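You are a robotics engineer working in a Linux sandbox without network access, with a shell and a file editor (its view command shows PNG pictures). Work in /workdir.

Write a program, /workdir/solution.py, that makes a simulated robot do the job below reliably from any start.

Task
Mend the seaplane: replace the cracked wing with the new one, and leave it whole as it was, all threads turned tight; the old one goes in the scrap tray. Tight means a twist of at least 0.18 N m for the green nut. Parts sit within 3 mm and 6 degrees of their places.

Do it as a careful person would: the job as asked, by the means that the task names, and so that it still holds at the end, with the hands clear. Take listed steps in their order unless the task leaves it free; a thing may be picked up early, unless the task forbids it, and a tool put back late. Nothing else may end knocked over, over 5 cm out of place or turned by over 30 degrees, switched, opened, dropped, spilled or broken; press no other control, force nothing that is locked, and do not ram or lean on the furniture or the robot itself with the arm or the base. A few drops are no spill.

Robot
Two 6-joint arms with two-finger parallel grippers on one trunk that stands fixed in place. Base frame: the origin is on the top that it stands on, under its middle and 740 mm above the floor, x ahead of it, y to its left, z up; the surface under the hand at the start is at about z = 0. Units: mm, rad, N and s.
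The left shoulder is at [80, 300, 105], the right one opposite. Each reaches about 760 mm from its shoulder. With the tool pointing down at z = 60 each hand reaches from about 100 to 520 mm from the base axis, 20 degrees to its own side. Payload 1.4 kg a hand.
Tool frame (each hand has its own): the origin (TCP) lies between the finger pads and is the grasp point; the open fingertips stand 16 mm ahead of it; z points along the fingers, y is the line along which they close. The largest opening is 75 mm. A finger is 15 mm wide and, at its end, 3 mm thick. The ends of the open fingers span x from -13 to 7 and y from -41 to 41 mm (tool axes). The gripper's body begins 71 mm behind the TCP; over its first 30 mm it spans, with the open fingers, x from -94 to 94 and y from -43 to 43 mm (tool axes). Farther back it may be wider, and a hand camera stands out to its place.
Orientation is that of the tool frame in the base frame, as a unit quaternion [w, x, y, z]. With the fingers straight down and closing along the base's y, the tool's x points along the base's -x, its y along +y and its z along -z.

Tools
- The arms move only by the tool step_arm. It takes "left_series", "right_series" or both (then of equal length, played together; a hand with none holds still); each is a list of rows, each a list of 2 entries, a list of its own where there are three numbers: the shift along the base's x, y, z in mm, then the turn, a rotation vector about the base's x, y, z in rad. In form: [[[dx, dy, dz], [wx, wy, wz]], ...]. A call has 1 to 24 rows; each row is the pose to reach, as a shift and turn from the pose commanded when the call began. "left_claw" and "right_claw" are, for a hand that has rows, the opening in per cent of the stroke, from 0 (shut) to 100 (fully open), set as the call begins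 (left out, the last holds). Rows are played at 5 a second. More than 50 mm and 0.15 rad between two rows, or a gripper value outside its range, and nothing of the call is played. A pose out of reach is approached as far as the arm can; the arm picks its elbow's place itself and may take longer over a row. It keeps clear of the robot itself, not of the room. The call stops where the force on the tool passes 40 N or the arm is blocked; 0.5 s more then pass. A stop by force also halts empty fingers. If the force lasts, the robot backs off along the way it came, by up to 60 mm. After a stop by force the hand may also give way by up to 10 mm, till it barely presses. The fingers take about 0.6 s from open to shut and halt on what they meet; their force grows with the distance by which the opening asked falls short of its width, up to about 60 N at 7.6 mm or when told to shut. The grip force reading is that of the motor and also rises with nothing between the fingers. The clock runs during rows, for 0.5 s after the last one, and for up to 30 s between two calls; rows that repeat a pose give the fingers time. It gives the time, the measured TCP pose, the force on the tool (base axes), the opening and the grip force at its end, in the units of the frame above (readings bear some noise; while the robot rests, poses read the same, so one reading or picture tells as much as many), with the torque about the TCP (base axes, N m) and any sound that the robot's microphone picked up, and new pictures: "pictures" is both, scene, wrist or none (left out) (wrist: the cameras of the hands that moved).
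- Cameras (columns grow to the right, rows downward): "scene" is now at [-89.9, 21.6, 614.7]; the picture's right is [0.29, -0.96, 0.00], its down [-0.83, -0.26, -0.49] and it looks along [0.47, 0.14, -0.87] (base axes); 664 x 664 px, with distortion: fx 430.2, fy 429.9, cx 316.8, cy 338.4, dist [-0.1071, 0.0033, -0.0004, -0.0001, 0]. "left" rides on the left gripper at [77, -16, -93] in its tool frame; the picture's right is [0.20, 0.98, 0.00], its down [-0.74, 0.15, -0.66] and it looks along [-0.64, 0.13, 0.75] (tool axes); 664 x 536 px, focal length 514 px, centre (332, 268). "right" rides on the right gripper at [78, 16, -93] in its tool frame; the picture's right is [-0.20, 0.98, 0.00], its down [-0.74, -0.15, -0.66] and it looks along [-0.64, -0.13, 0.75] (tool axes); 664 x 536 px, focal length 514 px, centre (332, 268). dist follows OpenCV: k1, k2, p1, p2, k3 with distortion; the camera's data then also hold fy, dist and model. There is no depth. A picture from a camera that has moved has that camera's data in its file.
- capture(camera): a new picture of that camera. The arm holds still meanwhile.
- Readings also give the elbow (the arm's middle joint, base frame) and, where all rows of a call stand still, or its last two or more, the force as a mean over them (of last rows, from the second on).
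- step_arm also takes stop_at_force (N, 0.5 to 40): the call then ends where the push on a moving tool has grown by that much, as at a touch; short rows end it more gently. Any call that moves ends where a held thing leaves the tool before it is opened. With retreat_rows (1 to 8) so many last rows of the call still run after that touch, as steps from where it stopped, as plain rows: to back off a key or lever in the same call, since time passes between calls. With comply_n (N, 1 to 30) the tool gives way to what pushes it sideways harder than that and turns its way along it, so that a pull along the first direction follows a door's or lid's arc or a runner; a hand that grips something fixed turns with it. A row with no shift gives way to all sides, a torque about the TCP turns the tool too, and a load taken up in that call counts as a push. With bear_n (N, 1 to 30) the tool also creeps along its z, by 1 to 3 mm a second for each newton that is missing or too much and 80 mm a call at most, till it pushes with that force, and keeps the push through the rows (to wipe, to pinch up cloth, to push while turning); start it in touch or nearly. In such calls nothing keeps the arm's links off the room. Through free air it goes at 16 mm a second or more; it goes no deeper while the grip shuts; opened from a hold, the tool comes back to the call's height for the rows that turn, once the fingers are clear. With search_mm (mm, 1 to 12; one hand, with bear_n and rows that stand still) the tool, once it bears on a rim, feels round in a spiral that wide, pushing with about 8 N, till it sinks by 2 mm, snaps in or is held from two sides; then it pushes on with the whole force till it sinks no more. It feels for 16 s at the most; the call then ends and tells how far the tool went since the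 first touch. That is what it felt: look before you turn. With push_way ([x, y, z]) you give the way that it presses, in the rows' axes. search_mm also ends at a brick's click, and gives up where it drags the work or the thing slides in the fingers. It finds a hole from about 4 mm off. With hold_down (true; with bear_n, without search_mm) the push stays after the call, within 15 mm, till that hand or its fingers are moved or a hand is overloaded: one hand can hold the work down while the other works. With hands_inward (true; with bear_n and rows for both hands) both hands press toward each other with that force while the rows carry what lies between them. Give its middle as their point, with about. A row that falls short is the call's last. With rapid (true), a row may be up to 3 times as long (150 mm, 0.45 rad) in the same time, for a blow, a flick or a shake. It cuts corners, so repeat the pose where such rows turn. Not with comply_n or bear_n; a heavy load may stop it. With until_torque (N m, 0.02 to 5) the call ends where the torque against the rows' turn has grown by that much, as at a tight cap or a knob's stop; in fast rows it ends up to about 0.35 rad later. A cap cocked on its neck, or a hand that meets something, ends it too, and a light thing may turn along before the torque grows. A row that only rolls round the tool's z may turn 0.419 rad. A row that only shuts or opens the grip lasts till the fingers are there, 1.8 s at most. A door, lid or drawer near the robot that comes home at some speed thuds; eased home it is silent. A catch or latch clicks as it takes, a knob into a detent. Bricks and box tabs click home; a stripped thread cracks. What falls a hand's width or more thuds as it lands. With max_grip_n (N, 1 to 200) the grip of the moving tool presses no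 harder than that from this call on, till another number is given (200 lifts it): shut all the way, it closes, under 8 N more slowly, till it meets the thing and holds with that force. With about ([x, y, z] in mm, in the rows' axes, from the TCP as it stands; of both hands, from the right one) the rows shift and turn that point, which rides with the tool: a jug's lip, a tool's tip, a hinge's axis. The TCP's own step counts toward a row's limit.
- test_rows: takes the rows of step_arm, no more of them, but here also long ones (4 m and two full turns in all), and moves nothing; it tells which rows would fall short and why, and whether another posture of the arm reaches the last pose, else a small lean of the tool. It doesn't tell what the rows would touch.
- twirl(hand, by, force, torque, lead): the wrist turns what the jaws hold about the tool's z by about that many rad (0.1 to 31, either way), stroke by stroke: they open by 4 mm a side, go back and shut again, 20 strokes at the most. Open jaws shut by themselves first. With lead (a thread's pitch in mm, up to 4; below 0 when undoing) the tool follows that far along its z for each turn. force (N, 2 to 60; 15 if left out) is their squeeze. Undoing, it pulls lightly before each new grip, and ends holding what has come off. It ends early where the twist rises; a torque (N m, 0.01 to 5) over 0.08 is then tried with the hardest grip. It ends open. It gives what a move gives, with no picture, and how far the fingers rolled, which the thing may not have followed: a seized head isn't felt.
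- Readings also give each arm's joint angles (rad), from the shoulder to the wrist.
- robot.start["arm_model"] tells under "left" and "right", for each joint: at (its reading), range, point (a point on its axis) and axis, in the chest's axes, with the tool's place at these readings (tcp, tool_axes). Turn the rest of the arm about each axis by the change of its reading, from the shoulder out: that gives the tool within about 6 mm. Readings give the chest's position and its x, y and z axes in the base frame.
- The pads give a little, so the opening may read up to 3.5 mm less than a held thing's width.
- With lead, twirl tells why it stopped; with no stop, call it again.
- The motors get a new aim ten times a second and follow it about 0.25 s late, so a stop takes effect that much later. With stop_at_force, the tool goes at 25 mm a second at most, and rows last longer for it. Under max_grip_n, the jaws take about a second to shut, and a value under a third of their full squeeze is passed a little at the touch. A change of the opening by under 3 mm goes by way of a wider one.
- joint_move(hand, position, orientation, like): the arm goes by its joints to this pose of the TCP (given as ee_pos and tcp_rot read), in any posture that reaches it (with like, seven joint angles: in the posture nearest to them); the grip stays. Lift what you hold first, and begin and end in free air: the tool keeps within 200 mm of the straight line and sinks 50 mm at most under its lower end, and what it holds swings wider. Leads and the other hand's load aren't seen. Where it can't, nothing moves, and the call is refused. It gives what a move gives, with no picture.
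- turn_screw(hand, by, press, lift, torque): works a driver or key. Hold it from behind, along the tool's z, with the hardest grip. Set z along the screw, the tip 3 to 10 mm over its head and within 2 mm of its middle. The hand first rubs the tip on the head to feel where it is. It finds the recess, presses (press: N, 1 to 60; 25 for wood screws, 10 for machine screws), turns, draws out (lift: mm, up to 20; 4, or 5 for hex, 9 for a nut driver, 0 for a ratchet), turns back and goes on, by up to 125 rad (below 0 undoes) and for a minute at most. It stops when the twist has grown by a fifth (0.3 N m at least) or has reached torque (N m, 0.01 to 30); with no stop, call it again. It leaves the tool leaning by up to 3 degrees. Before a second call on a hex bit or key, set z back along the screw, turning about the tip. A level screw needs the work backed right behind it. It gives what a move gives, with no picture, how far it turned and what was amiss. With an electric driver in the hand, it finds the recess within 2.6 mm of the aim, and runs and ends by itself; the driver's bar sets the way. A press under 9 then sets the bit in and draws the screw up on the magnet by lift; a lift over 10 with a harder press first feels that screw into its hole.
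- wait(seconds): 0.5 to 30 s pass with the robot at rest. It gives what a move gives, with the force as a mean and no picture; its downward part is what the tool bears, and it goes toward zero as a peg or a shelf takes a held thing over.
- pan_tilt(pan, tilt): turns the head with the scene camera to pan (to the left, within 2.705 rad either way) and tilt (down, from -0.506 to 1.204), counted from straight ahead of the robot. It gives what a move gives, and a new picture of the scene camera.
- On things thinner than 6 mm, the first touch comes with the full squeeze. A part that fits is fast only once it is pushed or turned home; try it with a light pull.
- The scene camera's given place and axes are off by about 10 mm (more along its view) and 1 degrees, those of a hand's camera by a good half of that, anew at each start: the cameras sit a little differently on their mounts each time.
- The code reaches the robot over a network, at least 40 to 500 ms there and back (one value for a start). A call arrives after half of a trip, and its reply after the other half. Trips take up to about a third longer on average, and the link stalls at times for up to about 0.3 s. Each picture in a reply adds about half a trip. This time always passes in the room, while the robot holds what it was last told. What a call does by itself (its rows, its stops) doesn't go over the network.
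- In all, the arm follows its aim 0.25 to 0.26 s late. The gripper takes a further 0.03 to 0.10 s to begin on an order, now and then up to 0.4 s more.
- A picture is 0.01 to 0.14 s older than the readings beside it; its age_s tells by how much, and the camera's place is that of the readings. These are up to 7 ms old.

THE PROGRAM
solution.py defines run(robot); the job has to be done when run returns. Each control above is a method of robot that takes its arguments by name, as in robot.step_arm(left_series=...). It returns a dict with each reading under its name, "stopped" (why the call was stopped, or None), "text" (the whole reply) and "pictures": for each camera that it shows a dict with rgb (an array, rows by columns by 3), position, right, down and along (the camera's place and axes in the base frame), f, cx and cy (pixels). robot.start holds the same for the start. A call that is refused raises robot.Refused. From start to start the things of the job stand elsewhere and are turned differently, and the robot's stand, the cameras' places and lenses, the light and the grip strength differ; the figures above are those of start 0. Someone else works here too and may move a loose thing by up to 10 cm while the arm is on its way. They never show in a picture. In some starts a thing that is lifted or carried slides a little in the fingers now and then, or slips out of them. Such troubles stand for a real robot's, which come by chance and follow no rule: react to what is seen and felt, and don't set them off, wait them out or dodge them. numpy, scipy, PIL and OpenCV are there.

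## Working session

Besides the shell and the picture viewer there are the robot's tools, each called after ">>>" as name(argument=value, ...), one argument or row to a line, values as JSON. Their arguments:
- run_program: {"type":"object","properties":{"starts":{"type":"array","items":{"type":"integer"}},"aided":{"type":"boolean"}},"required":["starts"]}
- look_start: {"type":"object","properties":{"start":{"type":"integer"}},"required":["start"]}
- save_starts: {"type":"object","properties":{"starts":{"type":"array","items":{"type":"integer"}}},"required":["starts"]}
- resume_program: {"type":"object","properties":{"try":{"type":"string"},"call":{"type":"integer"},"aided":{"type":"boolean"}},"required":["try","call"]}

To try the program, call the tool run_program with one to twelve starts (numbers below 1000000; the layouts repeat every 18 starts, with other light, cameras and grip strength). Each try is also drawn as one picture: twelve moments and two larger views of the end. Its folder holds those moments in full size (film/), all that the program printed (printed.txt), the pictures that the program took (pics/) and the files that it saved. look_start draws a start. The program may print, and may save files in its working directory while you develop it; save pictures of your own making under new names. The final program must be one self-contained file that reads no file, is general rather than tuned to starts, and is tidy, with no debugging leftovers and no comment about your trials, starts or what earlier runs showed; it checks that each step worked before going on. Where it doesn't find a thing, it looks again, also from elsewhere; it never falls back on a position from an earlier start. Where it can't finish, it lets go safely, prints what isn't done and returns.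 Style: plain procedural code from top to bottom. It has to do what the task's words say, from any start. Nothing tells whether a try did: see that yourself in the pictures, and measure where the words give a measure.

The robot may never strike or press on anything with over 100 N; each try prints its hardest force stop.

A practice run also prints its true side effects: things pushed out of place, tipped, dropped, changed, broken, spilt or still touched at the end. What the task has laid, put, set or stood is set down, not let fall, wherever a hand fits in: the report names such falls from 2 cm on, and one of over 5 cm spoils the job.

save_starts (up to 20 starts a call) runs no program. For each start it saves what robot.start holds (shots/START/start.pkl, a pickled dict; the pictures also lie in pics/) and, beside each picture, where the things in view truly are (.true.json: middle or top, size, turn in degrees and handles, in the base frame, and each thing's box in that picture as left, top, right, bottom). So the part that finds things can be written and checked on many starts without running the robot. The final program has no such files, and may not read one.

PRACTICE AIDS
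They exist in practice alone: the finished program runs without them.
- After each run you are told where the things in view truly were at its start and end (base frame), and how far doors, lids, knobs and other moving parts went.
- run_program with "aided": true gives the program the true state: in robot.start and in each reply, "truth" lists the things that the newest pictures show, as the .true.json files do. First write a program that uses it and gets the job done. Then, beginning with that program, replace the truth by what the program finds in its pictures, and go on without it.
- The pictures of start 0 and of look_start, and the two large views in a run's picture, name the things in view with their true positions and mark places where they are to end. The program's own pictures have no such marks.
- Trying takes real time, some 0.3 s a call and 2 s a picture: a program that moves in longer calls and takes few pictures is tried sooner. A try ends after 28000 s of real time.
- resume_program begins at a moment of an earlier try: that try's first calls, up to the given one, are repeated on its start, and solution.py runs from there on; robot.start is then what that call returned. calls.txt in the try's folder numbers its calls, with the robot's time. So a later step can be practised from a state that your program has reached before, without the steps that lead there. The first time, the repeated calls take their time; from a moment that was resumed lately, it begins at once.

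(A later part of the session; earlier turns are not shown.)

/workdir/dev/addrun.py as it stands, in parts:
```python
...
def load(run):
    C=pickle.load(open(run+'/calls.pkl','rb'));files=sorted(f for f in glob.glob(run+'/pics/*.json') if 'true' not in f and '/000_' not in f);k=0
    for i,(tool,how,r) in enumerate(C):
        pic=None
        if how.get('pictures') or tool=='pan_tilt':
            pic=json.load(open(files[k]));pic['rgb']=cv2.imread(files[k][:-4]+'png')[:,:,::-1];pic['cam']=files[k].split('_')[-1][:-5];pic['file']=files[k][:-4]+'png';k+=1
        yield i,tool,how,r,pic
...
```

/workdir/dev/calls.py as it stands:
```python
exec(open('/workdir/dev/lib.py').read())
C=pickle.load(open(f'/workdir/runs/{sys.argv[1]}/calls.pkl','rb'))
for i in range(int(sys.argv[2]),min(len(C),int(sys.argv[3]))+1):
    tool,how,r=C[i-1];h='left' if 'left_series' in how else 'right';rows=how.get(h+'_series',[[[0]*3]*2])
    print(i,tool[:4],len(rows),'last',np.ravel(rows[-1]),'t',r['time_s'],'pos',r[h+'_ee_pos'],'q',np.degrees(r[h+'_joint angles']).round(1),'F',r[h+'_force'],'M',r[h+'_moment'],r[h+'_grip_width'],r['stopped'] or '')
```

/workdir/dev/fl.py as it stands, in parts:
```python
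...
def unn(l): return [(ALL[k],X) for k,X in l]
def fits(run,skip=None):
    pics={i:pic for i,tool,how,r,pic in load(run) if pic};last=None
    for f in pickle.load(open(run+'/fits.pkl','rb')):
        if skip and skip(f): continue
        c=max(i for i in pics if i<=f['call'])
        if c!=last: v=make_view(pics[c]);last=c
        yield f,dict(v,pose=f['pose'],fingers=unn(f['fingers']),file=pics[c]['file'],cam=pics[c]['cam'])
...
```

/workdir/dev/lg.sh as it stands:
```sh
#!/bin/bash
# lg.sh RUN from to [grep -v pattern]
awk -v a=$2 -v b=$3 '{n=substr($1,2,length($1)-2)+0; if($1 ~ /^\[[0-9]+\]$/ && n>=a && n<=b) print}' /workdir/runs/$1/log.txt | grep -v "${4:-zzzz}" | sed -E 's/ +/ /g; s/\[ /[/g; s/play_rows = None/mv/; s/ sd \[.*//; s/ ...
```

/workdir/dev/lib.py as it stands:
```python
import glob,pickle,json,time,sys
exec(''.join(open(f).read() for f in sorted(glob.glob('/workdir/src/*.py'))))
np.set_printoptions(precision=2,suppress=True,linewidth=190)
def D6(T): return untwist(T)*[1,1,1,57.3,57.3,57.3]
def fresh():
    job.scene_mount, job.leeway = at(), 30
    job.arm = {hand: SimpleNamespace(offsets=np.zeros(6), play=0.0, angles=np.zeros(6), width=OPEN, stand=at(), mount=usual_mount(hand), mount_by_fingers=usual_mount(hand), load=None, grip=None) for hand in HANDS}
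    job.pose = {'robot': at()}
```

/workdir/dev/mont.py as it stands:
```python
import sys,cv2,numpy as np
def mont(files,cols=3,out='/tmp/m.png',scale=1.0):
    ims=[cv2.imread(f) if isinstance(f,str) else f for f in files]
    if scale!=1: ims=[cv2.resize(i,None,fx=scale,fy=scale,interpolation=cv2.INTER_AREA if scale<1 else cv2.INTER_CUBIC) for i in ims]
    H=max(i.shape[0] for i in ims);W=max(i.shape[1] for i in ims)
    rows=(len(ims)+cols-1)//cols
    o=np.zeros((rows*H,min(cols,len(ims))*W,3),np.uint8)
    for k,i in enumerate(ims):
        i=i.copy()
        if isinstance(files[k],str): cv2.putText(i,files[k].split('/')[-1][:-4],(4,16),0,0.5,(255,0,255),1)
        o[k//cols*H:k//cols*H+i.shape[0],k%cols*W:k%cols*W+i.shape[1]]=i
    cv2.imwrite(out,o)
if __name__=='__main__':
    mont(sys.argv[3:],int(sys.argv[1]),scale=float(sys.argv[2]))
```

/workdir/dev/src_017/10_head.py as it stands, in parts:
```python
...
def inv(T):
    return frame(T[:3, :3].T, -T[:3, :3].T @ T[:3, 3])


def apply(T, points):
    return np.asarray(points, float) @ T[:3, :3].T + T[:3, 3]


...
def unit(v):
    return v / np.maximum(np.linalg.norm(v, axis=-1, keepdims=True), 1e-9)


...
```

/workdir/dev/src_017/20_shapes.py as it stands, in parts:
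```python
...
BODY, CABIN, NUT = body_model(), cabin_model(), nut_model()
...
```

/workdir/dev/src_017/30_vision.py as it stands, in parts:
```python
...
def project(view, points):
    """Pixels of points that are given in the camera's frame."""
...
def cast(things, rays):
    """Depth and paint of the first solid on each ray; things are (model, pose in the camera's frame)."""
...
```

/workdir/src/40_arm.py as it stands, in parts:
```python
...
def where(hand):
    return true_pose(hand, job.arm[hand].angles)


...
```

```bash
cd /workdir && W=260 dev/lg.sh 018_start0 247 268 "close_on\|fit#"; W=260 dev/lg.sh 018_start12 252 268 "close_on\|fit#"; W=260 dev/lg.sh 018_start15 150 158 "close_on\|fit#"
```

```text
[247] mv n1 l [238.6 34.9 159.3 22.7 4.1] F[-1.4 0.5 -0.2] Mz 0.01 w52.2 err[0.8 0.4 1.7 0.4] spare 5
[248] mv n1 l [238.9 35.2 158.1 23. 4. ] F[-0.4 0. 1.4] Mz 0.06 w52.2 err[1. 0.7 0.5 0.5] spare 5
[249] mv n1 l [238.3 34.5 157.5 22.6 3.9] F[0.1 -0.2 0.5] Mz 0.02 w52.2 err[0.5 -0.1 -0.1 0.1] spare 5
[250] mv n3 l [237.9 34.9 155.4 22.4 4. ] F[0.2 0.6 -0.4] Mz -0.01 w26.2 err[-0.5 0.4 -2.1 0.3] spare 5
[252] mv n23 l [235. 34.2 158.3 -157.7 3.9] F[1.8 -1.8 2.4] Mz -0.02 w26.2 err[-0.1 -0.2 -1.6 0.2] spare 6
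[252] turn_nut = 1.89 
[253] mv n3 l [234.7 34.7 157.5 -157.7 3.8] F[1.9 -1.5 0.1] Mz 0.01 w52.5 err[-0.4 0.3 -2.3 0.5] spare 6
[255] TRUTH {'seaplane b': [(254, 71, 70, -53, 0)], 'cabin bloc': [(228, 51, 100, -53, 0)], 'yellow win': [(228, 51, 123, -53, 0)], 'green nut': [(263, 354, 8, -1, 0), (304, 125, 8, 128, 0)], 'cracked wi': [(228, 51, 77, -53, 0)]}
[255] mv n15 l [236.1 35.3 158.5 22.4 4.2] F[0.3 -1.8 0.5] Mz 0.01 w52.5 err[-1.2 -0.1 -0.1 0.5] spare 5
[255] sight_on_studs = False AT [32. 0. 147.8 169.2 0. ] z 147.77 drift [17.7 -6.8 0. 17.1 0. ]
[255] recover second nut
[256] mv n3 l [236.1 35.3 158.4 22.4 4.2] F[1. -0.7 0.1] Mz 0.01 w52.5 err[0. 0. -0.1 0. ] spare 5
[257] mv n4 l [237. 35. 199.3 21.8 8.4] F[0.8 -3.4 1.5] Mz 0.00 w52.5 err[0.9 -0.4 0.9 0.3] spare 5
[257] refind_plane
[259] mv n40 l [99.5 493. 221.5 -110. 36.7] F[1.3 -0.3 0.9] Mz 0.01 w52.5 err[-0.3 -1.1 0.4 0.2] spare 23
[262] mv n30 l [224.6 47.7 170.8 123.8 11.9] F[-0.9 0.1 -0.3] Mz -0.01 w75.1 err[-2.4 -0.8 -0.2 0.3] spare 15
[262] sight_on_studs = False False
[263] mv n16 l [217.8 34.1 188.7 -166.4 12. ] F[1. -0.3 0.4] Mz 0.02 w75.1 err[-1. -1.1 1. 0.4] spare 13
[263] sight_on_studs = False False
[265] mv n28 l [243.3 51.6 187.8 53.2 11.9] F[0.1 -0.8 1.6] Mz 0.03 w75.1 err[1. 0.8 0.1 0.1] spare 13
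[265] sight_on_studs = False False
[265] find_on_studs = False 
[265] locate second nut
[267] mv n35 l [101. 493.7 221. -109.8 37. ] F[1.5 -1.6 -2.1] Mz 0.05 w75.1 err[1.1 -0.4 -0. 0.5] spare 23
[268] ===== 3 take_off yellow wing sim 700.5 real 685
[268] take_for yellow wing . 
[268] take yellow wing . 
[268] choose_grip = (left,[-1.7 0. 14. 180. 6. ]) 
[252] mv n7 l [154.2 -35.3 157.5 83. 4.6] F[-1.3 0.4 0. ] Mz 0.01 w52.4 err[0.6 -2.3 0.1 0.7] spare 4
[253] mv n1 l [153.4 -32. 158.6 82.8 3.9] F[-0.2 1.3 -1. ] Mz 0.02 w52.4 err[-0.1 1. 1.2 0.2] spare 4
[254] mv n1 l [153.9 -32.7 157.1 82.9 3.8] F[0.5 1.2 -0.4] Mz 0.00 w52.4 err[0.3 0.3 -0.3 0.3] spare 4
[255] mv n3 l [153.2 -32.5 155.1 82.9 3.6] F[-0.3 0.9 0.3] Mz -0.01 w26.5 err[-0.7 0.2 -2. 0.3] spare 4
[256] mv n14 l [151.5 -35.8 156.1 -168.7 3.4] F[0.9 -2.3 0.6] Mz -0.06 w26.5 err[-0.4 -2.4 -3.1 0.4] spare 3
[256] turn_nut = 0.41 
[257] mv n1 l [150.6 -36.2 155.3 -169. 3.1] F[0.8 1.7 -0.2] Mz 0.03 w26.5 err[-0.8 -0.4 -0.8 0.5] spare 3
[258] mv n3 l [150.8 -36.2 154.8 -168.9 3.1] F[-0.7 1.3 -0.3] Mz -0.03 w52.4 err[-0.6 -0.4 -1.3 0.4] spare 3
[259] TRUTH {'seaplane b': [(174, 5, 70, -70, 0)], 'cabin bloc': [(142, -7, 100, -70, 0)], 'yellow win': [(142, -7, 123, -70, 0)], 'green nut': [(374, 154, 8, -61, 0), (153, -37, 147, 160, 0)], 'cracked wi': [(142, -7, 77, -70, 0)]}
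[259] mv n11 l [154.2 -30.9 157. 71.5 3.4] F[0.6 -0.5 -0.5] Mz 0.00 w52.4 err[0.3 1.2 -1. 0.6] spare 4
[259] sight_on_studs = True AT [33. -0. 147. -130.2 0. ] z 147.02 drift [40.2 -14.5 0. 32. 0. ]
[260] mv n1 l [152.1 -36.9 159.7 70.2 4.7] F[0.5 -1. 1.2] Mz 0.05 w52.4 err[0.1 -1.8 1.8 0.8] spare 4
[261] mv n1 l [151.8 -32.9 156.6 70.6 3.7] F[-0.9 3.8 -2.3] Mz 0.01 w52.4 err[-0.2 2.2 -1.3 0.4] spare 4
[262] mv n1 l [151.7 -34.2 159.5 70.2 3.9] F[-0.8 1.8 -1.9] Mz -0.02 w52.4 err[-0.3 0.9 1.6 0.2] spare 4
[263] mv n3 l [152. -35. 159.4 70. 4. ] F[1. -0.2 0.6] Mz 0.02 w26.5 err[0.3 -0.8 -0. 0.2] spare 4
[264] mv n14 l [150.4 -34.1 161.6 179.2 3.9] F[-0.3 0.2 0. ] Mz -0.05 w26.5 err[-0. 1.1 -1.9 0.7] spare 2
[264] turn_nut = 1.57 
[265] mv n3 l [151. -34.2 161.6 179.1 4.1] F[1.2 -1.1 0. ] Mz 0.01 w52.3 err[0.6 1. -1.9 0.6] spare 2
[266] TRUTH {'seaplane b': [(173, 3, 70, -69, 0)], 'cabin bloc': [(142, -9, 100, -69, 0)], 'yellow win': [(142, -9, 123, -69, 0)], 'green nut': [(374, 154, 8, -61, 0), (154, -25, 141, 7, 90)], 'cracked wi': [(142, -9, 77, -69, 0)]}
[266] mv n11 l [152.2 -33.9 159.5 59.2 3.7] F[0. -1.4 0.5] Mz 0.00 w52.3 err[-0.2 0.3 1. 0.5] spare 4
[266] sight_on_studs = False AT [32.1 0.5 147.6 -21.3 0. ] z 147.62 drift [42.4 -14.5 0. 33.9 0. ]
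[266] recover second nut
[267] mv n3 l [152.1 -33.8 159.5 59.1 3.7] F[0.3 -1.1 0.7] Mz 0.03 w52.3 err[-0.1 0.1 -0. 0.1] spare 3
[268] mv n4 l [151.9 -35.9 201.3 58.4 11.5] F[1. -3.1 1.6] Mz 0.01 w52.3 err[-0.2 -2.2 1.8 0.7] spare 3
[268] refind_plane
[150] mv n1 r [353.1 -83.9 159.2 170.5 8.1] F[2.9 2.1 1.8] Mz -0.01 w52.5 err[0.5 0.1 0.5 0.2] spare 7
[151] mv n3 r [352.5 -83.6 161.2 170.3 8.3] F[-0.2 -0.9 -0.2] Mz 0.02 w26.4 err[-0.6 0.3 2. 0.4] spare 7
[152] mv n15 r [355.6 -85.8 165.8 -69.9 8.5] F[-0.1 -0.3 -1.1] Mz 0.04 w26.4 err[-1.1 0.7 0.7 0.4] spare 1
[152] turn_nut = 4.21 
[152] lift_free right first nut 9
[153] mv n2 r [357.2 -84. 169.3 -69.6 8.9] F[0.5 1.5 0.7] Mz -0.01 w26.4 err[0.5 2.5 -1.3 0.9] spare -0
[154] TRUTH {'green nut': [(357, -65, 155, -37, 1), (348, -133, 136, -96, 0)]}
[154] mv n1 r [357.2 -84.3 169.3 -69.6 8.8] F[0.6 -0.2 1.2] Mz 0.04 w26.4 err[0.5 2.2 -1.4 0.7] spare -0
[154] plane_stands = True 
[155] mv n1 r [357. -84.9 181.8 -69.1 10.4] F[-1.6 -1. -1.7] Mz 0.02 w26.4 err[-0.1 -0.5 0.5 0.6] spare 4
[155] put_aside right
[156] TRUTH {'green nut': [(356, -66, 168, -37, 4), (348, -133, 136, -96, 0)]}
[156] choose_spot = [310. -400. 8. -90. 0.] 
[156] lay_down right [310. -400. 8. -90. 0.]
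[157] TRUTH {'green nut': [(325, -385, 54, -87, 1), (348, -133, 136, -96, 0)]}
[157] mv n22 r [307.1 -402.7 67.5 -119.9 8.4] F[0.6 0.4 0.6] Mz -0.03 w26.4 err[-1.5 -0.5 0.9 0.4] spare 28
[157] check_grip = True 
[157] lower right [310. -400. 8. -90. 0.] (30,18,6,-2)
[158] mv n5 r [308.6 -401.8 52.7 -119.8 8.2] F[1. -0.9 1.3] Mz 0.01 w26.4 err[-0.1 0.2 1.3 0.4] spare 32
```

```bash
cd /workdir && W=200 dev/lg.sh 018_start0 340 370 "close_on" | awk '!/fit#/ || c++<60' | cut -c1-200 | head -90
```

```text
[340] find_furniture = True 
[340] ===== 6 put_on new wing sim 866.2 real 815
[340] take_for new wing . 
[340] take new wing . 
[340] choose_grip = (left,[-1.7 0. 14. 180. 6. ]) 
[341] mv n19 l [367.8 332.1 84.4 -148.3 6.3] F[-0.7 0.8 -1.2] Mz 0.00 w65.2 err[-0.6 0.5 1.4 0.4] spare 28
[341] fit#348 n1 r44 122/144=0.85 d [3.8 1.9 1.6 -0.1 -0.5 1.4]
[341] look_at = 5.60 
[342] mv n5 l [369.7 334.6 47.2 -146.7 6.3] F[0. -0.9 -0.2] Mz 0.00 w65.2 err[-0.9 -0.6 0.1 0.1] spare 36
[342] fit#349 n1 r25 123/149=0.83 d [0.1 -0.1 -0.4 0. 0. 0. ]
[342] look_at = 0.44 
[343] mv n4 l [370.6 334.9 34.2 -146.4 6.1] F[0.9 0.6 1. ] Mz -0.03 w65.2 err[-0.1 -0.3 0. 0.4] spare 39
[344] mv n3 l [371. 335.5 33. -146.3 6.4] F[0.5 -0.5 1.3] Mz 0.00 w47.4 err[0.4 0.7 -1.2 0.3] spare 38
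[344] lift_free left new wing 45.00
[345] mv n6 l [372.2 336.4 74.9 -146.1 6. ] F[-0.3 0.4 -1.1] Mz -0.02 w47.4 err[1.2 1.1 -3.1 0.6] spare 29
[345] slide_on left [0. 0. 77. 0.1 0. ]
[345] line_up left [0. 0. 77. 0.1 0. ] 6
[346] !! step_arm stopped in row 7 (left hand): the held thing left the tool; the commanded pose is now the measured one | stopped in row 7 (left hand): the held thing left the tool; the commanded pos
[346] TRUTH {'new wing': [(388, 328, 19, 32, 0)]}
[346] play_rows RAISED Lost('new wing')
[346] line_up RAISED Lost('new wing')
[346] slide_on RAISED Lost('new wing')
[346] recover new wing
[347] mv n3 l [373.9 277.3 132.5 -160.6 8.3] F[-0.2 0.1 -0.4] Mz -0.01 w65.0 err[154.7 220.4 -34.3 71.5] spare 10
[348] mv n4 l [375.4 278.3 163.4 -160.4 7.2] F[0.2 -0.4 -0.3] Mz -0.03 w65.0 err[1.6 0.9 -9.1 1.2] spare 9
[348] refind_plane
[349] mv n20 l [101.1 501.2 215.3 -107.9 36.5] F[0.2 1. 1.6] Mz -0.04 w65.0 err[1.2 7.1 -5.7 1.9] spare 23
[350] fit#350 n1 r18 269/343=0.78 d [-0.5 -0.2 -0.2 -0.1 -0. 0.1]
[352] mv n28 l [199.4 88.3 165.1 124.3 11.8] F[1.2 -0.5 1.7] Mz 0.01 w75.0 err[-1. 2.7 -4.6 1.3] spare 15
[352] fit#351 n1 r30 128/166=0.77 d [0. -0.8 0.3 -0. -0. 0.3]
[352] fit#352 n1 r10 4/123=0.03 d [-0.1 0. -0.4 -0.1 0.4 0.1]
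[352] sight_on_studs = False False
[353] mv n14 l [194.2 75.2 174. -166.3 11.2] F[-0.3 -0.1 0.7] Mz -0.03 w75.0 err[0.9 4.5 -2.7 0.7] spare 15
[353] fit#353 n1 r30 73/100=0.73 d [-0.9 0.4 0.1 0. 0. -0.5]
[353] fit#354 n1 r10 0/190=0.00 d [0. 0. -0. 0. -0. -0.]
[353] sight_on_studs = False False
[355] mv n26 l [217.6 86.5 177.5 53.1 12.8] F[-0.6 0.4 -0.8] Mz 0.02 w75.0 err[0.7 0.4 0.9 0.9] spare 15
[355] fit#355 n1 r29 18/27=0.67 d [0.9 -0.7 -0.1 -0. -0. -0.8]
[355] sight_on_studs = False False
[355] find_on_studs = False 
[355] locate new wing
[357] mv n35 l [99. 495.5 219. -109.7 36.8] F[1.3 -0.8 -1.7] Mz 0.03 w75.0 err[-0.9 1.5 -2.1 0.2] spare 23
[358] take_for new wing . 
[358] take new wing . 
[358] choose_grip = (left,[-1.7 0. 14. 180. 6. ]) 
[359] mv n20 l [376.7 332.2 84. -147.8 6.3] F[-0.3 -1.1 0.8] Mz 0.02 w64.6 err[3.2 0.6 1. 0.6] spare 27
[359] fit#356 n1 r45 122/142=0.86 d [2.1 2.2 1.5 -0.2 -0.5 0.9]
[359] look_at = 4.11 
[360] mv n5 l [371.7 334.5 44.3 -146.9 6.1] F[0.4 0.5 -0.1] Mz 0.00 w64.6 err[-2.2 -0. -2.7 0.4] spare 36
[360] fit#357 n1 r25 124/150=0.83 d [-0.3 -0.3 0. 0.1 0. -0. ]
[360] look_at = 0.51 
[361] mv n3 l [373.2 334.2 34.4 -147.2 6.5] F[1.5 0.3 2. ] Mz -0.02 w64.6 err[-0.5 0.1 -0.2 0.1] spare 38
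[362] mv n3 l [373.1 333.9 33. -147.1 6.3] F[0.7 -0.8 0.1] Mz 0.01 w47.6 err[-0.1 -0.3 -1.3 0.3] spare 39
[362] lift_free left new wing 45.00
[363] mv n6 l [372.2 333.4 75.6 -147.1 5.5] F[-0.5 -0.7 -3.4] Mz 0.02 w47.6 err[-0.9 -0.3 -2.4 0.7] spare 29
[363] slide_on left [0. 0. 77. 0.6 0. ]
[363] line_up left [0. 0. 77. 0.6 0. ] 6
[364] TRUTH {'new wing': [(229, 51, 153, -52, 0)]}
[364] mv n23 l [217.6 58.1 165.9 128.7 5.9] F[-0.4 0.7 -1.8] Mz 0.01 w47.6 err[-0.5 0.7 -0.5 0.1] spare 10
[364] fit#358 n1 r26 108/135=0.80 d [0.1 0. 0.2 0.1 0.1 -0.1]
[364] check_grip = True 
[364] fit#359 n1 r27 14/16=0.88 d [1. 0.8 0.1 -0. 0. -0.3]
[364] line_up left [0. 0. 77. 0.6 0. ] 6
[365] TRUTH {'new wing': [(230, 49, 153, -52, 0)]}
[365] mv n2 l [218.8 56. 165.8 128.6 6.3] F[0.7 -0.4 -1.1] Mz -0.03 w47.6 err[0.9 -1.5 -0.4 0.3] spare 10
[365] fit#360 n1 r26 109/136=0.80 d [0. 0. -0. 0. 0. 0.]
[365] check_grip = True 
[365] fit#361 n1 r27 14/16=0.88 d [1.2 0.8 0.1 -0. 0. -0.3]
[365] line_up left [0. 0. 77. 0.6 0. ] 6
[366] TRUTH {'new wing': [(228, 51, 153, -52, 0)]}
[366] mv n2 l [216.5 58.1 166.1 128.7 5.6] F[-0.1 -0.2 -1. ] Mz 0.02 w47.6 err[-1.4 0.6 -0.1 0.5] spare 10
[366] fit#362 n1 r26 108/135=0.80 d [-0. 0. -0. -0. -0. -0.]
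[366] check_grip = True 
[366] fit#363 n1 r27 14/16=0.88 d [1.2 0.8 0.1 -0. 0. -0.2]
[366] line_up left [0. 0. 77. 0.6 0. ] 6
[367] TRUTH {'new wing': [(230, 51, 153, -52, 0)]}
[367] mv n2 l [218.6 58.5 166. 128.7 6. ] F[-0.2 -2. 0.4] Mz 0.02 w47.6 err[0.7 1. -0.2 0.1] spare 10
[367] fit#364 n1 r26 108/135=0.80 d [-0. -0. 0. 0. 0. 0.]
[367] check_grip = True 
[367] fit#365 n1 r27 14/16=0.88 d [1.3 1.2 0.1 -0. 0. -0.1]
[367] line_up left [0. 0. 77. 0.6 0. ] 6
[368] TRUTH {'new wing': [(230, 50, 153, -52, 0)]}
[368] mv n2 l [218.5 57.7 166.3 128.7 6.2] F[0.2 0.1 -0.7] Mz 0.02 w47.6 err[0.6 0.2 0.1 0.1] spare 10
[368] fit#366 n1 r26 111/137=0.81 d [0.1 0. -0. 0. 0. 0. ]
[368] check_grip = True 
[368] fit#367 n1 r27 14/16=0.88 d [1.3 0.7 0.1 -0. 0. -0.3]
[368] line_up left [0. 0. 77. 0.6 0. ] 6
[369] TRUTH {'new wing': [(229, 50, 154, -52, 0)]}
[369] mv n2 l [218. 57.6 167.3 128.7 6.1] F[1. 1.2 -1.9] Mz 0.05 w47.6 err[0.2 0. 1. 0. ] spare 10
[369] fit#368 n1 r26 109/137=0.80 d [-0. 0. 0. -0.1 -0. 0. ]
```

```bash
cd /workdir && grep -m3 -A3 "line_up right" runs/018_start15/log.txt | grep "fit#" | cut -c1-60 | head -3; dev/lg.sh 018_start15 330 347 "close_on" | head -40;  dev/lg.sh 018_start12 353 367 "close_on" | head -50
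```

```text
[345]    fit#122 n1 r27 115/141=0.82 d [ 1.  -0.  -0.4  0.4 
[356]    fit#128 n1 r27 119/143=0.83 d [-0.   0.  -0.  -0.1 
[330] find_furniture = True 
[330] ===== 6 put_on new wing sim 792.3 real 810
[330] take_for new wing . 
[330] take new wing . 
[330] choose_grip = (right,[3.3 0. 14.3 180. 12. ]) 
[333] !! step_arm None | right hand out of reach, approached as far as the arm can: row 5 (row 5: the arm would meet the other arm; short by 3.0 mm and 0.017 rad) the rig
[333] mv n57 r [258.3 124.8 129.3 -11.5 12.8] F[0.4 -6.6 -2.1] Mz 0.02 w65.3 err[31.7 -20.2 46. 7.6] spare 11
[333] fit#117 n1 r34 144/173=0.83 d [-1.6 -1.8 -1.2 0.3 -0.9 1.9]
[333] look_at = 4.15 
[334] !! step_arm None | the right forearm leant on something, up to 8 N
[334] mv n11 r [232.4 143.7 54.7 -3.3 10.7] F[0.7 -4.4 0.1] Mz 0.02 w65.3 err[3.8 -2.9 10. 1.5] spare 16
[334] fit#118 n1 r23 132/151=0.87 d [-1.3 1.2 2.2 -0.2 0.7 -0.2]
[334] look_at = 3.36 
[335] mv n6 r [224.6 146.8 36.3 -1.9 11.5] F[1.4 6.2 0.5] Mz 0.00 w65.3 err[-5.2 1.4 2. 0.5] spare 17
[336] mv n1 r [225.8 145.9 34.9 -1.9 11.7] F[-1. -1. 0.7] Mz -0.02 w65.3 err[-3.9 0.5 0.5 0.4] spare 17
[337] mv n1 r [227.9 145.4 35.3 -2.1 11.7] F[0.1 3.9 1.4] Mz 0.02 w65.3 err[-1.8 -0. 0.9 0.2] spare 17
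[338] mv n1 r [229. 145.4 34.9 -2.4 11.7] F[-0.1 -0.8 0.3] Mz -0.02 w65.3 err[-0.7 0. 0.5 0.1] spare 17
[339] mv n3 r [229.2 145.3 35. -2.4 11.7] F[-0.6 -0.1 0.4] Mz -0.04 w47.1 err[0.2 -0.1 0.1 0.1] spare 17
[339] lift_free right new wing 45.00
[340] !! step_arm None | right hand out of reach, approached as far as the arm can: row 6 (row 6: the arm would meet the other arm; short by 4.0 mm and 0.0 rad) the right
[340] mv n6 r [234.9 138.8 60.9 -2.8 11.5] F[0.5 -2.6 -2.8] Mz -0.03 w47.1 err[5.6 -6.6 -19.1 2. ] spare 12
[340] slide_on right [0. 0. 77. -0. 0.]
[340] line_up right [0. 0. 77. -0. 0.] 6
[341] !! step_arm None | right hand out of reach, approached as far as the arm can: row 1 (row 1: the arm would meet the other arm; short by 21.0 mm and 0.052 rad) the ri
[342] !! step_arm None | the right forearm leant on something, up to 5 N
[343] TRUTH {'new wing': [(285, 43, 17, -171, 31)]}
[343] mv n61 r [289.3 23.2 27.1 -177.4 32.1] F[-1.8 -4.5 10.2] Mz -0.04 w47.1 err[-63. 159.9 -141.7 97.9] spare 11
[343] fit#119 n1 r26 37/140=0.26 d [-2.8 0.9 -3.1 -0.2 6.3 -2.4]
[343] fit#120 n1 r90 122/144=0.85 d [-1.9 0.1 3.3 -0.7 20.1 -0.7]
[343] check_grip = True 
[343] fit#121 n1 r25 3/14=0.21 d [-0.3 0. -0. -0. -0. 0. ]
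[343] line_up right [0. 0. 77. -0. 0.] 6
[345] TRUTH {'seaplane b': [(387, -117, 70, -87, 0)], 'new wing': [(345, -122, 145, 93, 2)]}
[345] mv n28 r [340.9 -138.9 156.4 90.4 2.4] F[-4. -3. 15.1] Mz -0.04 w47.1 err[-11.3 -4.6 -10.4 7.1] spare -1
[345] fit#122 n1 r27 115/141=0.82 d [1. -0. -0.4 0.4 -7. 0.2]
[345] check_grip = True 
[345] fit#123 n1 r28 36/49=0.73 d [1.8 -1.9 -0.1 -0. 0.1 1.7]
[346] mv n2 r [342.8 -139.3 157.7 90.8 2.7] F[-2.4 -2.1 11.9] Mz -0.09 w47.1 err[-7.6 -2.6 -6.3 2.7] spare 4
[347] mv n2 r [343.4 -138.7 158.3 90.9 3.1] F[-1. -2.7 10.2] Mz -0.06 w47.1 err[-7. -1.9 -5.7 3. ] spare 4
[353] TRUTH {'new wing': [(143, -9, 150, -69, 1)], 'wing rest': [(301, 247, 7, -81, 0)]}
[353] mv n20 l [140.4 -4.8 165. 112.2 11.2] F[0.5 -1.2 0.2] Mz 0.01 w47.4 err[1.8 -1. -2.8 0.6] spare 14
[353] fit#151 n1 r30 110/138=0.80 d [-0. 0.1 0.1 0. -0. 0. ]
[353] check_grip = True 
[353] fit#152 n1 r30 44/55=0.80 d [1.4 0.2 0.1 -0. -0.1 0.4]
[354] mv n1 l [139.3 -5.3 164.2 112.6 11.8] F[0.8 -1.4 -0.8] Mz 0.00 w47.4 err[-0. -0.3 -0.5 0.3] spare 15
[354] lower left [140.6 -8.2 77. -67.4 0. ] (71.50,69.00,66.00,62.00,55.00,42.00,29.00,16.00)
[355] mv n1 l [139.1 -5.6 162.9 112.5 11.8] F[1.2 -1. -0.9] Mz -0.03 w47.4 err[-0.2 -0.6 0.7 0.2] spare 15
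[356] mv n2 l [138.7 -5.4 159.3 112.4 11.7] F[0.8 0.3 0. ] Mz 0.04 w47.4 err[-0.6 -0.3 -0.4 0.3] spare 16
[357] mv n2 l [138.6 -5.1 156.9 112.5 11.7] F[1. -1.2 0.5] Mz -0.01 w47.4 err[-0.7 -0.1 0.2 0.3] spare 17
[358] mv n2 l [139. -5.4 152.5 112.5 11.6] F[-0.4 -0.2 1.1] Mz -0.04 w47.4 err[-0.3 -0.3 -0.2 0.3] spare 17
[359] mv n4 l [138.8 -5.5 145.8 112.6 11.6] F[-0.1 -0.7 0.2] Mz -0.03 w47.4 err[-0.5 -0.5 0.1 0.2] spare 19
[360] mv n5 l [138.8 -5.3 133.1 112.7 11.8] F[-0.5 0.3 0.2] Mz 0.01 w47.4 err[-0.5 -0.2 0.4 0.1] spare 22
[361] mv n5 l [138.5 -5.6 119.6 112.6 11.8] F[-0.2 -2. 0.1] Mz -0.04 w47.4 err[-0.8 -0.5 -0.2 0.1] spare 25
[362] mv n5 l [138.5 -4.8 105.3 112.7 11.8] F[0.9 -1.6 0.6] Mz -0.03 w47.4 err[-0.8 0.2 -1.5 0.1] spare 28
[363] mv n5 l [138.5 -4.9 93.5 112.8 11.7] F[0.6 -0.8 -0.2] Mz -0.06 w47.4 err[-0.8 0.1 0.8 0.1] spare 31
[364] mv n2 l [138.5 -5.3 91.6 112.8 11.8] F[-0.4 0.3 2.5] Mz 0.06 w47.4 err[-0.8 -0.2 2.9 0.1] spare 32
[365] mv n3 l [138.5 -5.7 91.5 112.7 11.9] F[0.4 -0.8 -0.7] Mz 0.00 w65.2 err[-0.8 -0.7 2.7 0.1] spare 32
[366] mv n3 l [138.3 -5.8 121.4 112.7 11.9] F[-0.3 0.1 -1.3] Mz -0.01 w65.2 err[-0.2 -0.1 -0.1 0.1] spare 25
[367] TRUTH {'new wing': [(141, -9, 77, -69, 0)]}
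[367] mv n1 l [138.3 -5.2 121.8 112.7 11.9] F[1.2 -0.1 -0.6] Mz -0.02 w65.2 err[-0. 0.6 0.4 0.1] spare 25
[367] fit#153 n1 r45 44/58=0.76 d [0.1 1. 0.2 0. 0. -0.2]
[367] fit#154 n1 r10 76/124=0.61 d [-0.6 -1.9 0.7 0.2 -0.2 0.1]
[367] sight_on_studs = True AT [-0.6 -1.9 77. 0.1 0. ] z 77.00 drift [42.4 -12.5 0. 34. 0. ]
[367] ===== 7 put_on cabin sim 841.6 real 832
[367] take_for cabin . 
[367] take cabin . 
[367] choose_grip = (left,[-3.3 0. 14.3 180. 12. ]) 
```

```bash
cd /workdir && python3 dev/mont.py 2 1.0 runs/018_start0/f359.jpg runs/018_start0/f355.jpg runs/018_start0/f351.jpg runs/018_start0/f353.jpg
```

```text
(no output)
```

View /tmp/m.png

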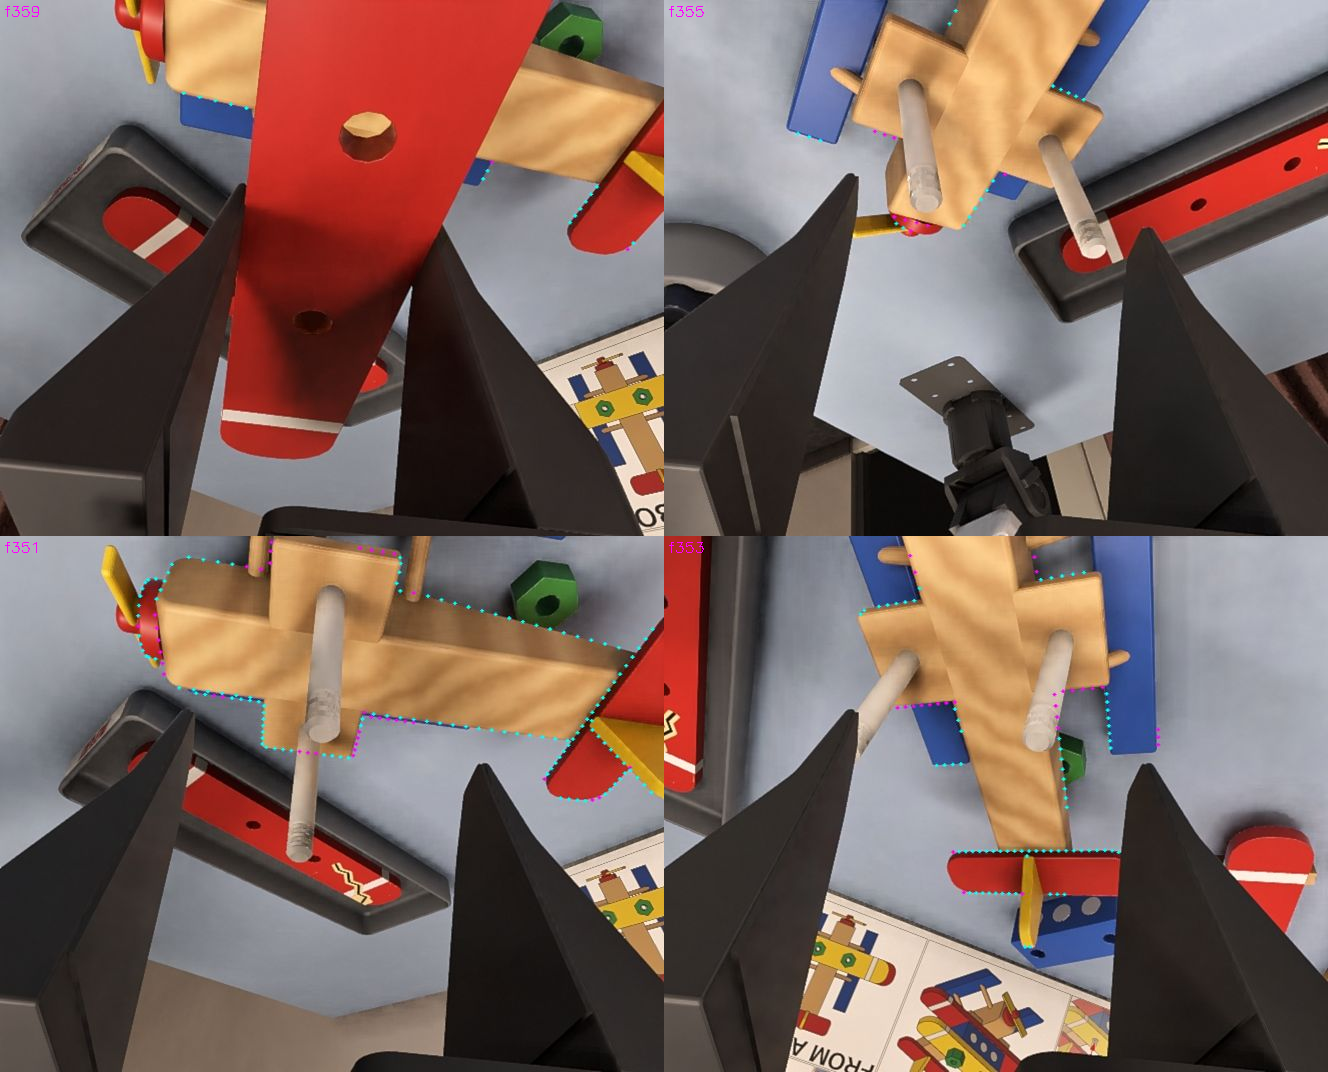

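```bash
cd /workdir && cat dev/fl.py; ls runs/018_start15/film; python3 dev/calls.py 018_start15 331 343 | cut -c1-220; python3 - <<'E'
import pickle
C=pickle.load(open('/workdir/runs/018_start15/calls.pkl','rb'))
for i in (333,340,341,342):
    r=C[i-1][2];print(r['text'][:420].replace('\n',' | '));print(r['left_elbow'],r['right_elbow'],r['left_ee_pos'],r['left_joint angles'])
E
```

```text
exec(open('/workdir/dev/addrun.py').read().split("if __name__")[0])
ALL={**SHAPES,**FINGERS}
def unn(l): return [(ALL[k],X) for k,X in l]
def fits(run,skip=None):
    pics={i:pic for i,tool,how,r,pic in load(run) if pic};last=None
    for f in pickle.load(open(run+'/fits.pkl','rb')):
        if skip and skip(f): continue
        c=max(i for i in pics if i<=f['call'])
        if c!=last: v=make_view(pics[c]);last=c
        yield f,dict(v,pose=f['pose'],fingers=unn(f['fingers']),file=pics[c]['file'],cam=pics[c]['cam'])
def paint_map(view,things,step=4):
    h,w=view['rgb'].shape[:2];u,v=np.meshgrid(np.arange(0,w,step),np.arange(0,h,step))
    rays=unit(np.c_[(np.c_[u.ravel(),v.ravel()]-view['centre'])/view['focal'],np.ones(u.size)])
    cam=inv(view['pose']);return cast([(s,cam@X) for s,X in things]+view['fingers'],rays)[1].reshape(u.shape)
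00_0s.png
01_35s.png
02_91s.png
03_117s.png
04_165s.png
05_238s.png
06_374s.png
07_518s.png
08_631s.png
09_709s.png
10_792s.png
11_870s.png
331 step 24 last [268.59 130.05   5.52  -0.21   0.59   1.8 ] t 799.2 pos [380.7, -373.7, 236.2] q [ -5.5  -0.3   0.   81.9  72.8  94.1 -43.9] F [-3.0, -0.3, -2.9] M [0.04, -0.05, 0.04] 65.3 
332 step 24 last [-58.52 453.49 -76.92  -0.49   0.16   1.89] t 805.0 pos [323.4, 79.7, 161.1] q [ 63.5  34.9   0.   53.1  80.9  97.9 -88.4] F [1.4, 3.8, 1.8] M [-0.04, 0.06, -0.03] 65.3 
333 step 9 last [-118.97   88.06  -70.83   -0.14   -0.      0.48] t 806.8 pos [239.6, 147.8, 136.4] q [ 76.5  41.3   0.   48.5  82.   99.3 -96.9] F [0.4, -6.6, -2.1] M [-0.01, 0.04, 0.02] 65.3 
334 step 11 last [-29.09  18.32 -75.31  -0.04   0.02   0.13] t 810.1 pos [210.5, 167.5, 62.4] q [  79.8   43.7    0.    60.7   69.8   97.8 -101.2] F [0.7, -4.4, 0.1] M [0.03, 0.0, 0.02] 65.3 
335 step 6 last [  0.35  -0.13 -13.91  -0.    -0.02   0.  ] t 812.4 pos [201.9, 170.6, 44.1] q [  81.2   44.4    0.    63.9   66.2   98.7 -101.1] F [1.4, 6.2, 0.5] M [-0.08, 0.05, 0.0] 65.3 
336 step 1 last [ 6.39 -1.81 -0.84 -0.   -0.   -0.01] t 813.5 pos [205.0, 169.2, 42.5] q [  80.8   44.5    0.    64.1   66.1   99.  -101.3] F [-1.0, -1.0, 0.7] M [-0.02, 0.02, -0.02] 65.3 
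337 step 1 last [ 1.44 -0.03  0.09  0.    0.   -0.  ] t 814.5 pos [207.2, 168.8, 42.9] q [  80.6   44.4    0.    64.1   66.    98.9 -101.4] F [0.1, 3.9, 1.4] M [-0.09, 0.01, 0.02] 65.3 
338 step 1 last [ 0.88 -0.13 -0.72 -0.   -0.   -0.  ] t 815.6 pos [208.3, 168.9, 42.5] q [  80.4   44.4    0.    64.2   65.9   98.9 -101.3] F [-0.1, -0.8, 0.3] M [0.03, -0.01, -0.02] 65.3 
339 step 3 last [0. 0. 0. 0. 0. 0.] t 817.6 pos [208.5, 168.8, 42.6] q [  80.4   44.4    0.    64.2   65.9   99.  -101.3] F [-0.6, -0.1, 0.4] M [0.0, -0.01, -0.04] 47.1 
340 step 6 last [ 0.77 -1.24 47.92 -0.   -0.    0.  ] t 819.7 pos [215.1, 161.7, 67.9] q [  79.5   45.     0.    57.1   74.2   98.9 -101.4] F [0.5, -2.6, -2.8] M [0.03, 0.02, -0.03] 47.1 
341 step 24 last [  74.91 -145.11  176.79    0.58    0.28   -1.57] t 824.8 pos [215.3, 162.1, 68.3] q [  79.5   45.     0.    57.1   74.2   98.9 -101.4] F [0.3, -2.4, -2.7] M [0.02, -0.01, 0.02] 47.1 
342 step 24 last [  41.18 -102.52   38.2     0.6     0.83   -2.16] t 830.5 pos [251.0, 64.3, 119.0] q [55.4 10.8  0.  98.8 38.1 75.4 10.4] F [0.8, 1.8, -0.8] M [-0.03, 0.01, 0.06] 47.1 
343 step 13 last [  24.93  -29.1  -117.81   -0.02    0.44   -0.56] t 833.9 pos [281.2, 45.7, 37.0] q [ 44.8  17.2   0.  113.6  19.9  68.   41.3] F [-1.8, -4.5, 10.2] M [-0.3, -0.14, -0.04] 47.1 
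time_s: 806.8 | left_ee_pos: [113.7, 503.3, 229.2] | left_tcp_rot: [0.272, -0.573, 0.744, 0.209] | left_force: [0.3, -0.4, 1.0] | left_moment: [0.0, 0.02, 0.03] | left_grip_width: 75.0 | left_grip_force: 0.1 | left_joint angles: [-1.312, -0.614, 0.0, 1.927, 1.131, 1.571, 0.0] | left_elbow: [25.8, 172.6, 320.0] | right_ee_pos: [239.6, 147.8, 136.4] | right_tcp_rot: [-0.056, 0.992, -0.063, 0.092] | right_force: [0.4, -6.6, -2.1] | right_momen
[25.8, 172.6, 320.0] [103.4, -111.9, 303.2] [113.7, 503.3, 229.2] [-1.312, -0.614, 0.0, 1.927, 1.131, 1.571, 0.0]
time_s: 819.7 | left_ee_pos: [114.2, 503.4, 228.6] | left_tcp_rot: [0.27, -0.572, 0.746, 0.207] | left_force: [0.8, 0.4, -0.4] | left_moment: [-0.01, -0.02, -0.01] | left_grip_width: 75.0 | left_grip_force: 0.0 | left_joint angles: [-1.309, -0.611, 0.0, 1.927, 1.131, 1.571, 0.0] | left_elbow: [25.0, 175.1, 320.0] | right_ee_pos: [215.1, 161.7, 67.9] | right_tcp_rot: [-0.016, 0.997, 0.006, 0.082] | right_force: [0.5, -2.6, -2.8] | right_mome
[25.0, 175.1, 320.0] [97.9, -99.0, 291.4] [114.2, 503.4, 228.6] [-1.309, -0.611, 0.0, 1.927, 1.131, 1.571, 0.0]
time_s: 824.8 | left_ee_pos: [114.3, 503.4, 228.6] | left_tcp_rot: [0.27, -0.572, 0.746, 0.207] | left_force: [0.2, 0.5, 0.1] | left_moment: [-0.02, -0.04, 0.0] | left_grip_width: 75.0 | left_grip_force: 0.1 | left_joint angles: [-1.309, -0.611, 0.0, 1.927, 1.131, 1.571, 0.0] | left_elbow: [25.0, 175.1, 320.0] | right_ee_pos: [215.3, 162.1, 68.3] | right_tcp_rot: [-0.017, 0.996, 0.006, 0.083] | right_force: [0.3, -2.4, -2.7] | right_moment:
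[25.0, 175.1, 320.0] [97.9, -99.0, 291.4] [114.3, 503.4, 228.6] [-1.309, -0.611, 0.0, 1.927, 1.131, 1.571, 0.0]
time_s: 830.5 | left_ee_pos: [114.3, 503.4, 228.7] | left_tcp_rot: [0.271, -0.572, 0.746, 0.208] | left_force: [0.1, 0.0, 0.2] | left_moment: [0.01, 0.03, -0.01] | left_grip_width: 75.0 | left_grip_force: 0.0 | left_joint angles: [-1.309, -0.611, 0.0, 1.927, 1.131, 1.571, 0.0] | left_elbow: [25.0, 175.1, 320.0] | right_ee_pos: [251.0, 64.3, 119.0] | right_tcp_rot: [0.166, -0.398, 0.867, 0.252] | right_force: [0.8, 1.8, -0.8] | right_moment:
[25.0, 175.1, 320.0] [101.5, -242.0, 361.6] [114.3, 503.4, 228.7] [-1.309, -0.611, 0.0, 1.927, 1.131, 1.571, 0.0]
```

```bash
cd /workdir && python3 - <<'E'
import pickle,glob,re
from collections import Counter
K=Counter()
for f in glob.glob('/workdir/runs/*/calls.pkl'):
    try: C=pickle.load(open(f,'rb'))
    except: continue
    for c in C:
        r=c[-1]
        if not isinstance(r,dict) or 'text' not in r: continue
        for l in r['text'].split('\n'):
            if not l.startswith(('left_','right_','chest','head','time_s','truth')) and 'picture' not in l and l.strip(): K[re.sub(r'[\d.]+','#',l)[:330]]+=1
for k,v in K.most_common(25): print(v,k)
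print(list(r))
E
cat > /tmp/a.py <<'E'
exec(open('/workdir/dev/fl.py').read())
for f,view in fits('/workdir/runs/018_start0',lambda f:f['n']!=359):
    cam=inv(view['pose']);T=cam@f['result'];shape=BODY
    things=[(BODY,T)]+[(s,cam@X) for s,X in unn(f['others'])]+view['fingers']
    sight = unit(shape['points'] - inv(T)[:3, 3])
    a, b = (shape['first'] * sight).sum(1), (shape['second'] * sight).sum(1)
    k = np.nonzero(np.where(shape['flat'], a < -0.2, a * b < 0)&(shape['bevel']>3))[0]
    out = unit(np.cross(sight[k], shape['tangent'][k]))
    out *= np.sign((out * shape['outward'][k]).sum(1))[:, None]
    points = shape['points'][k] + out * shape['bevel'][k, None]
    seen, out = apply(T, points), out @ T[:3, :3].T
    pixels = project(view, seen)
    aside = out * (2.2 * seen[:, 2:] / view['focal'][0])
    depth, paint = cast(things, unit(np.vstack([seen - aside, seen + aside])))
    depth, paint = depth.reshape(2, -1) - np.linalg.norm(seen, axis=1), paint.reshape(2, -1)
    for i in range(0,len(k),3):
        if 0<pixels[i,1]<536: print(points[i],pixels[i],paint[:,i],depth[:,i])
E
python3 /tmp/a.py
```

```text
2810 left joints allow a turn about the tool's z of: [#, -#]
1388 right joints allow a turn about the tool's z of: [#, -#]
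58 right joints allow a turn about the tool's z of: [#, #]
44 left joints allow a turn about the tool's z of: [#, #]
41 right hand out of reach, approached as far as the arm can: row # (row #: joint # at its end (# is at the shoulder); short by # mm and # rad)
8 right hand out of reach, approached as far as the arm can: row # (row #: joint #, # at its end (# is at the shoulder); short by # mm and # rad)
5 the right forearm leant on something, up to # N
3 right hand out of reach, approached as far as the arm can: row # (row #: the arm would meet the other arm; short by # mm and # rad)
3 stops so far: #, the hardest at # N
3 fingers rolled: -#
3 strokes: #
2 stopped in row # (left hand): the held thing left the tool; the commanded pose is now the measured one
1 stopped in row # (right hand): the force on the tool passed its limit at # N (the readings are from after the stop); the commanded pose is now the measured one
['stopped', 'text', 'time_s', 'left_ee_pos', 'left_tcp_rot', 'left_force', 'left_mean force', 'left_moment', 'left_grip_width', 'left_grip_force', 'left_joint angles', 'left_elbow', 'right_ee_pos', 'right_tcp_rot', 'right_force', 'right_mean force', 'right_moment', 'right_grip_width', 'right_grip_force', 'right_joint angles', 'right_elbow', "left joints allow a turn about the tool's z of", 'chest position', 'chest axes', 'head pan, tilt', 'truth']Traceback (most recent call last):
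  File "/tmp/a.py", line 2, in <module>
    for f,view in fits('/workdir/runs/018_start0',lambda f:f['n']!=359):
                  ~~~~^^^^^^^^^^^^^^^^^^^^^^^^^^^^^^^^^^^^^^^^^^^^^^^^^
  File "<string>", line 5, in fits
  File "<string>", line 8, in load
IndexError: list index out of range
```

```bash
cd /workdir && cat dev/addrun.py | head -30; ls runs/018_start0/pics | head -8; python3 - <<'E'
import pickle
C=pickle.load(open('/workdir/runs/018_start15/calls.pkl','rb'))
print(C[340][2]['text'])
E
```

```text
exec(open('/workdir/dev/lib.py').read())
import os
def load(run):
    C=pickle.load(open(run+'/calls.pkl','rb'));files=sorted(f for f in glob.glob(run+'/pics/*.json') if 'true' not in f and '/000_' not in f);k=0
    for i,(tool,how,r) in enumerate(C):
        pic=None
        if how.get('pictures') or tool=='pan_tilt':
            pic=json.load(open(files[k]));pic['rgb']=cv2.imread(files[k][:-4]+'png')[:,:,::-1];pic['cam']=files[k].split('_')[-1][:-5];pic['file']=files[k][:-4]+'png';k+=1
        yield i,tool,how,r,pic
if __name__=='__main__':
  out=pickle.load(open('/workdir/dev/sight.pkl','rb'))
  for run in sys.argv[1:]:
    fresh();S=[];M={h:[] for h in HANDS};s=int(run.split('start')[-1])%18
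    tr=json.load(open(f'/workdir/shots/{s}/pics/000_scene.true.json'))['things'];w=[t for t in tr if t['name']=='yellow wing'][0];n=[t['centre'][:2] for t in tr if t['name']=='green nut']
    P=at(*((np.sum(n,0)+w['centre'][:2])/3),0,w['yaw']*DEG);job.on_plane=[n for n in PLACES if n!='new wing']
    for n in job.on_plane: job.pose[n]=P@PLACES[n]
    for i,tool,how,r,pic in load(run):
        take_in(r)
        if pic and pic['cam']!='scene':
            h=pic['cam'];arm=job.arm[h];v=make_view(pic)
            f=fit(dict(v,pose=usual_mount(h),fingers=[]),jaws(h),at(),[4,4,4,.004,.004,.004],reach=30)
            M[h].append((arm.width,f.share,untwist(f.pose)));mount=inv(f.pose)@usual_mount(h)
            v['pose']=where(h)@mount;v['fingers']=[(sh,inv(mount)@X) for sh,X in jaws(h)]
            f=sight_plane(v,25);f=fit(v,plane_group(),f.pose,[50]*3+[.2]*3,reach=4)
            S.append((h,arm.angles,arm.play,inv(v['pose'])@f.pose))
    out[run]=(S,M,P)
  pickle.dump(out,open('/workdir/dev/sight.pkl','wb'))
000_left.json
000_left.png
000_right.json
000_right.png
000_scene.json
000_scene.png
007_scene.json
007_scene.png
time_s: 824.8
left_ee_pos: [114.3, 503.4, 228.6]
left_tcp_rot: [0.27, -0.572, 0.746, 0.207]
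left_force: [0.2, 0.5, 0.1]
left_moment: [-0.02, -0.04, 0.0]
left_grip_width: 75.0
left_grip_force: 0.1
left_joint angles: [-1.309, -0.611, 0.0, 1.927, 1.131, 1.571, 0.0]
left_elbow: [25.0, 175.1, 320.0]
right_ee_pos: [215.3, 162.1, 68.3]
right_tcp_rot: [-0.017, 0.996, 0.006, 0.083]
right_force: [0.3, -2.4, -2.7]
right_moment: [0.02, -0.01, 0.02]
right_grip_width: 47.1
right_grip_force: 36.4
right_joint angles: [1.388, 0.785, 0.0, 0.997, 1.295, 1.726, -1.77]
right_elbow: [97.9, -99.0, 291.4]
right hand out of reach, approached as far as the arm can: row 1 (row 1: the arm would meet the other arm; short by 21.0 mm and 0.052 rad)
right joints allow a turn about the tool's z of: [0.0, -0.175]
the right forearm leant on something, up to 4 N
chest position: [0.1, -0.0, 104.8]
chest axes: [[1.0, 0.0, 0.0], [0.0, 1.0, 0.0], [0.0, 0.0, 1.0]]
head pan, tilt: [0.0, 1.052]
```

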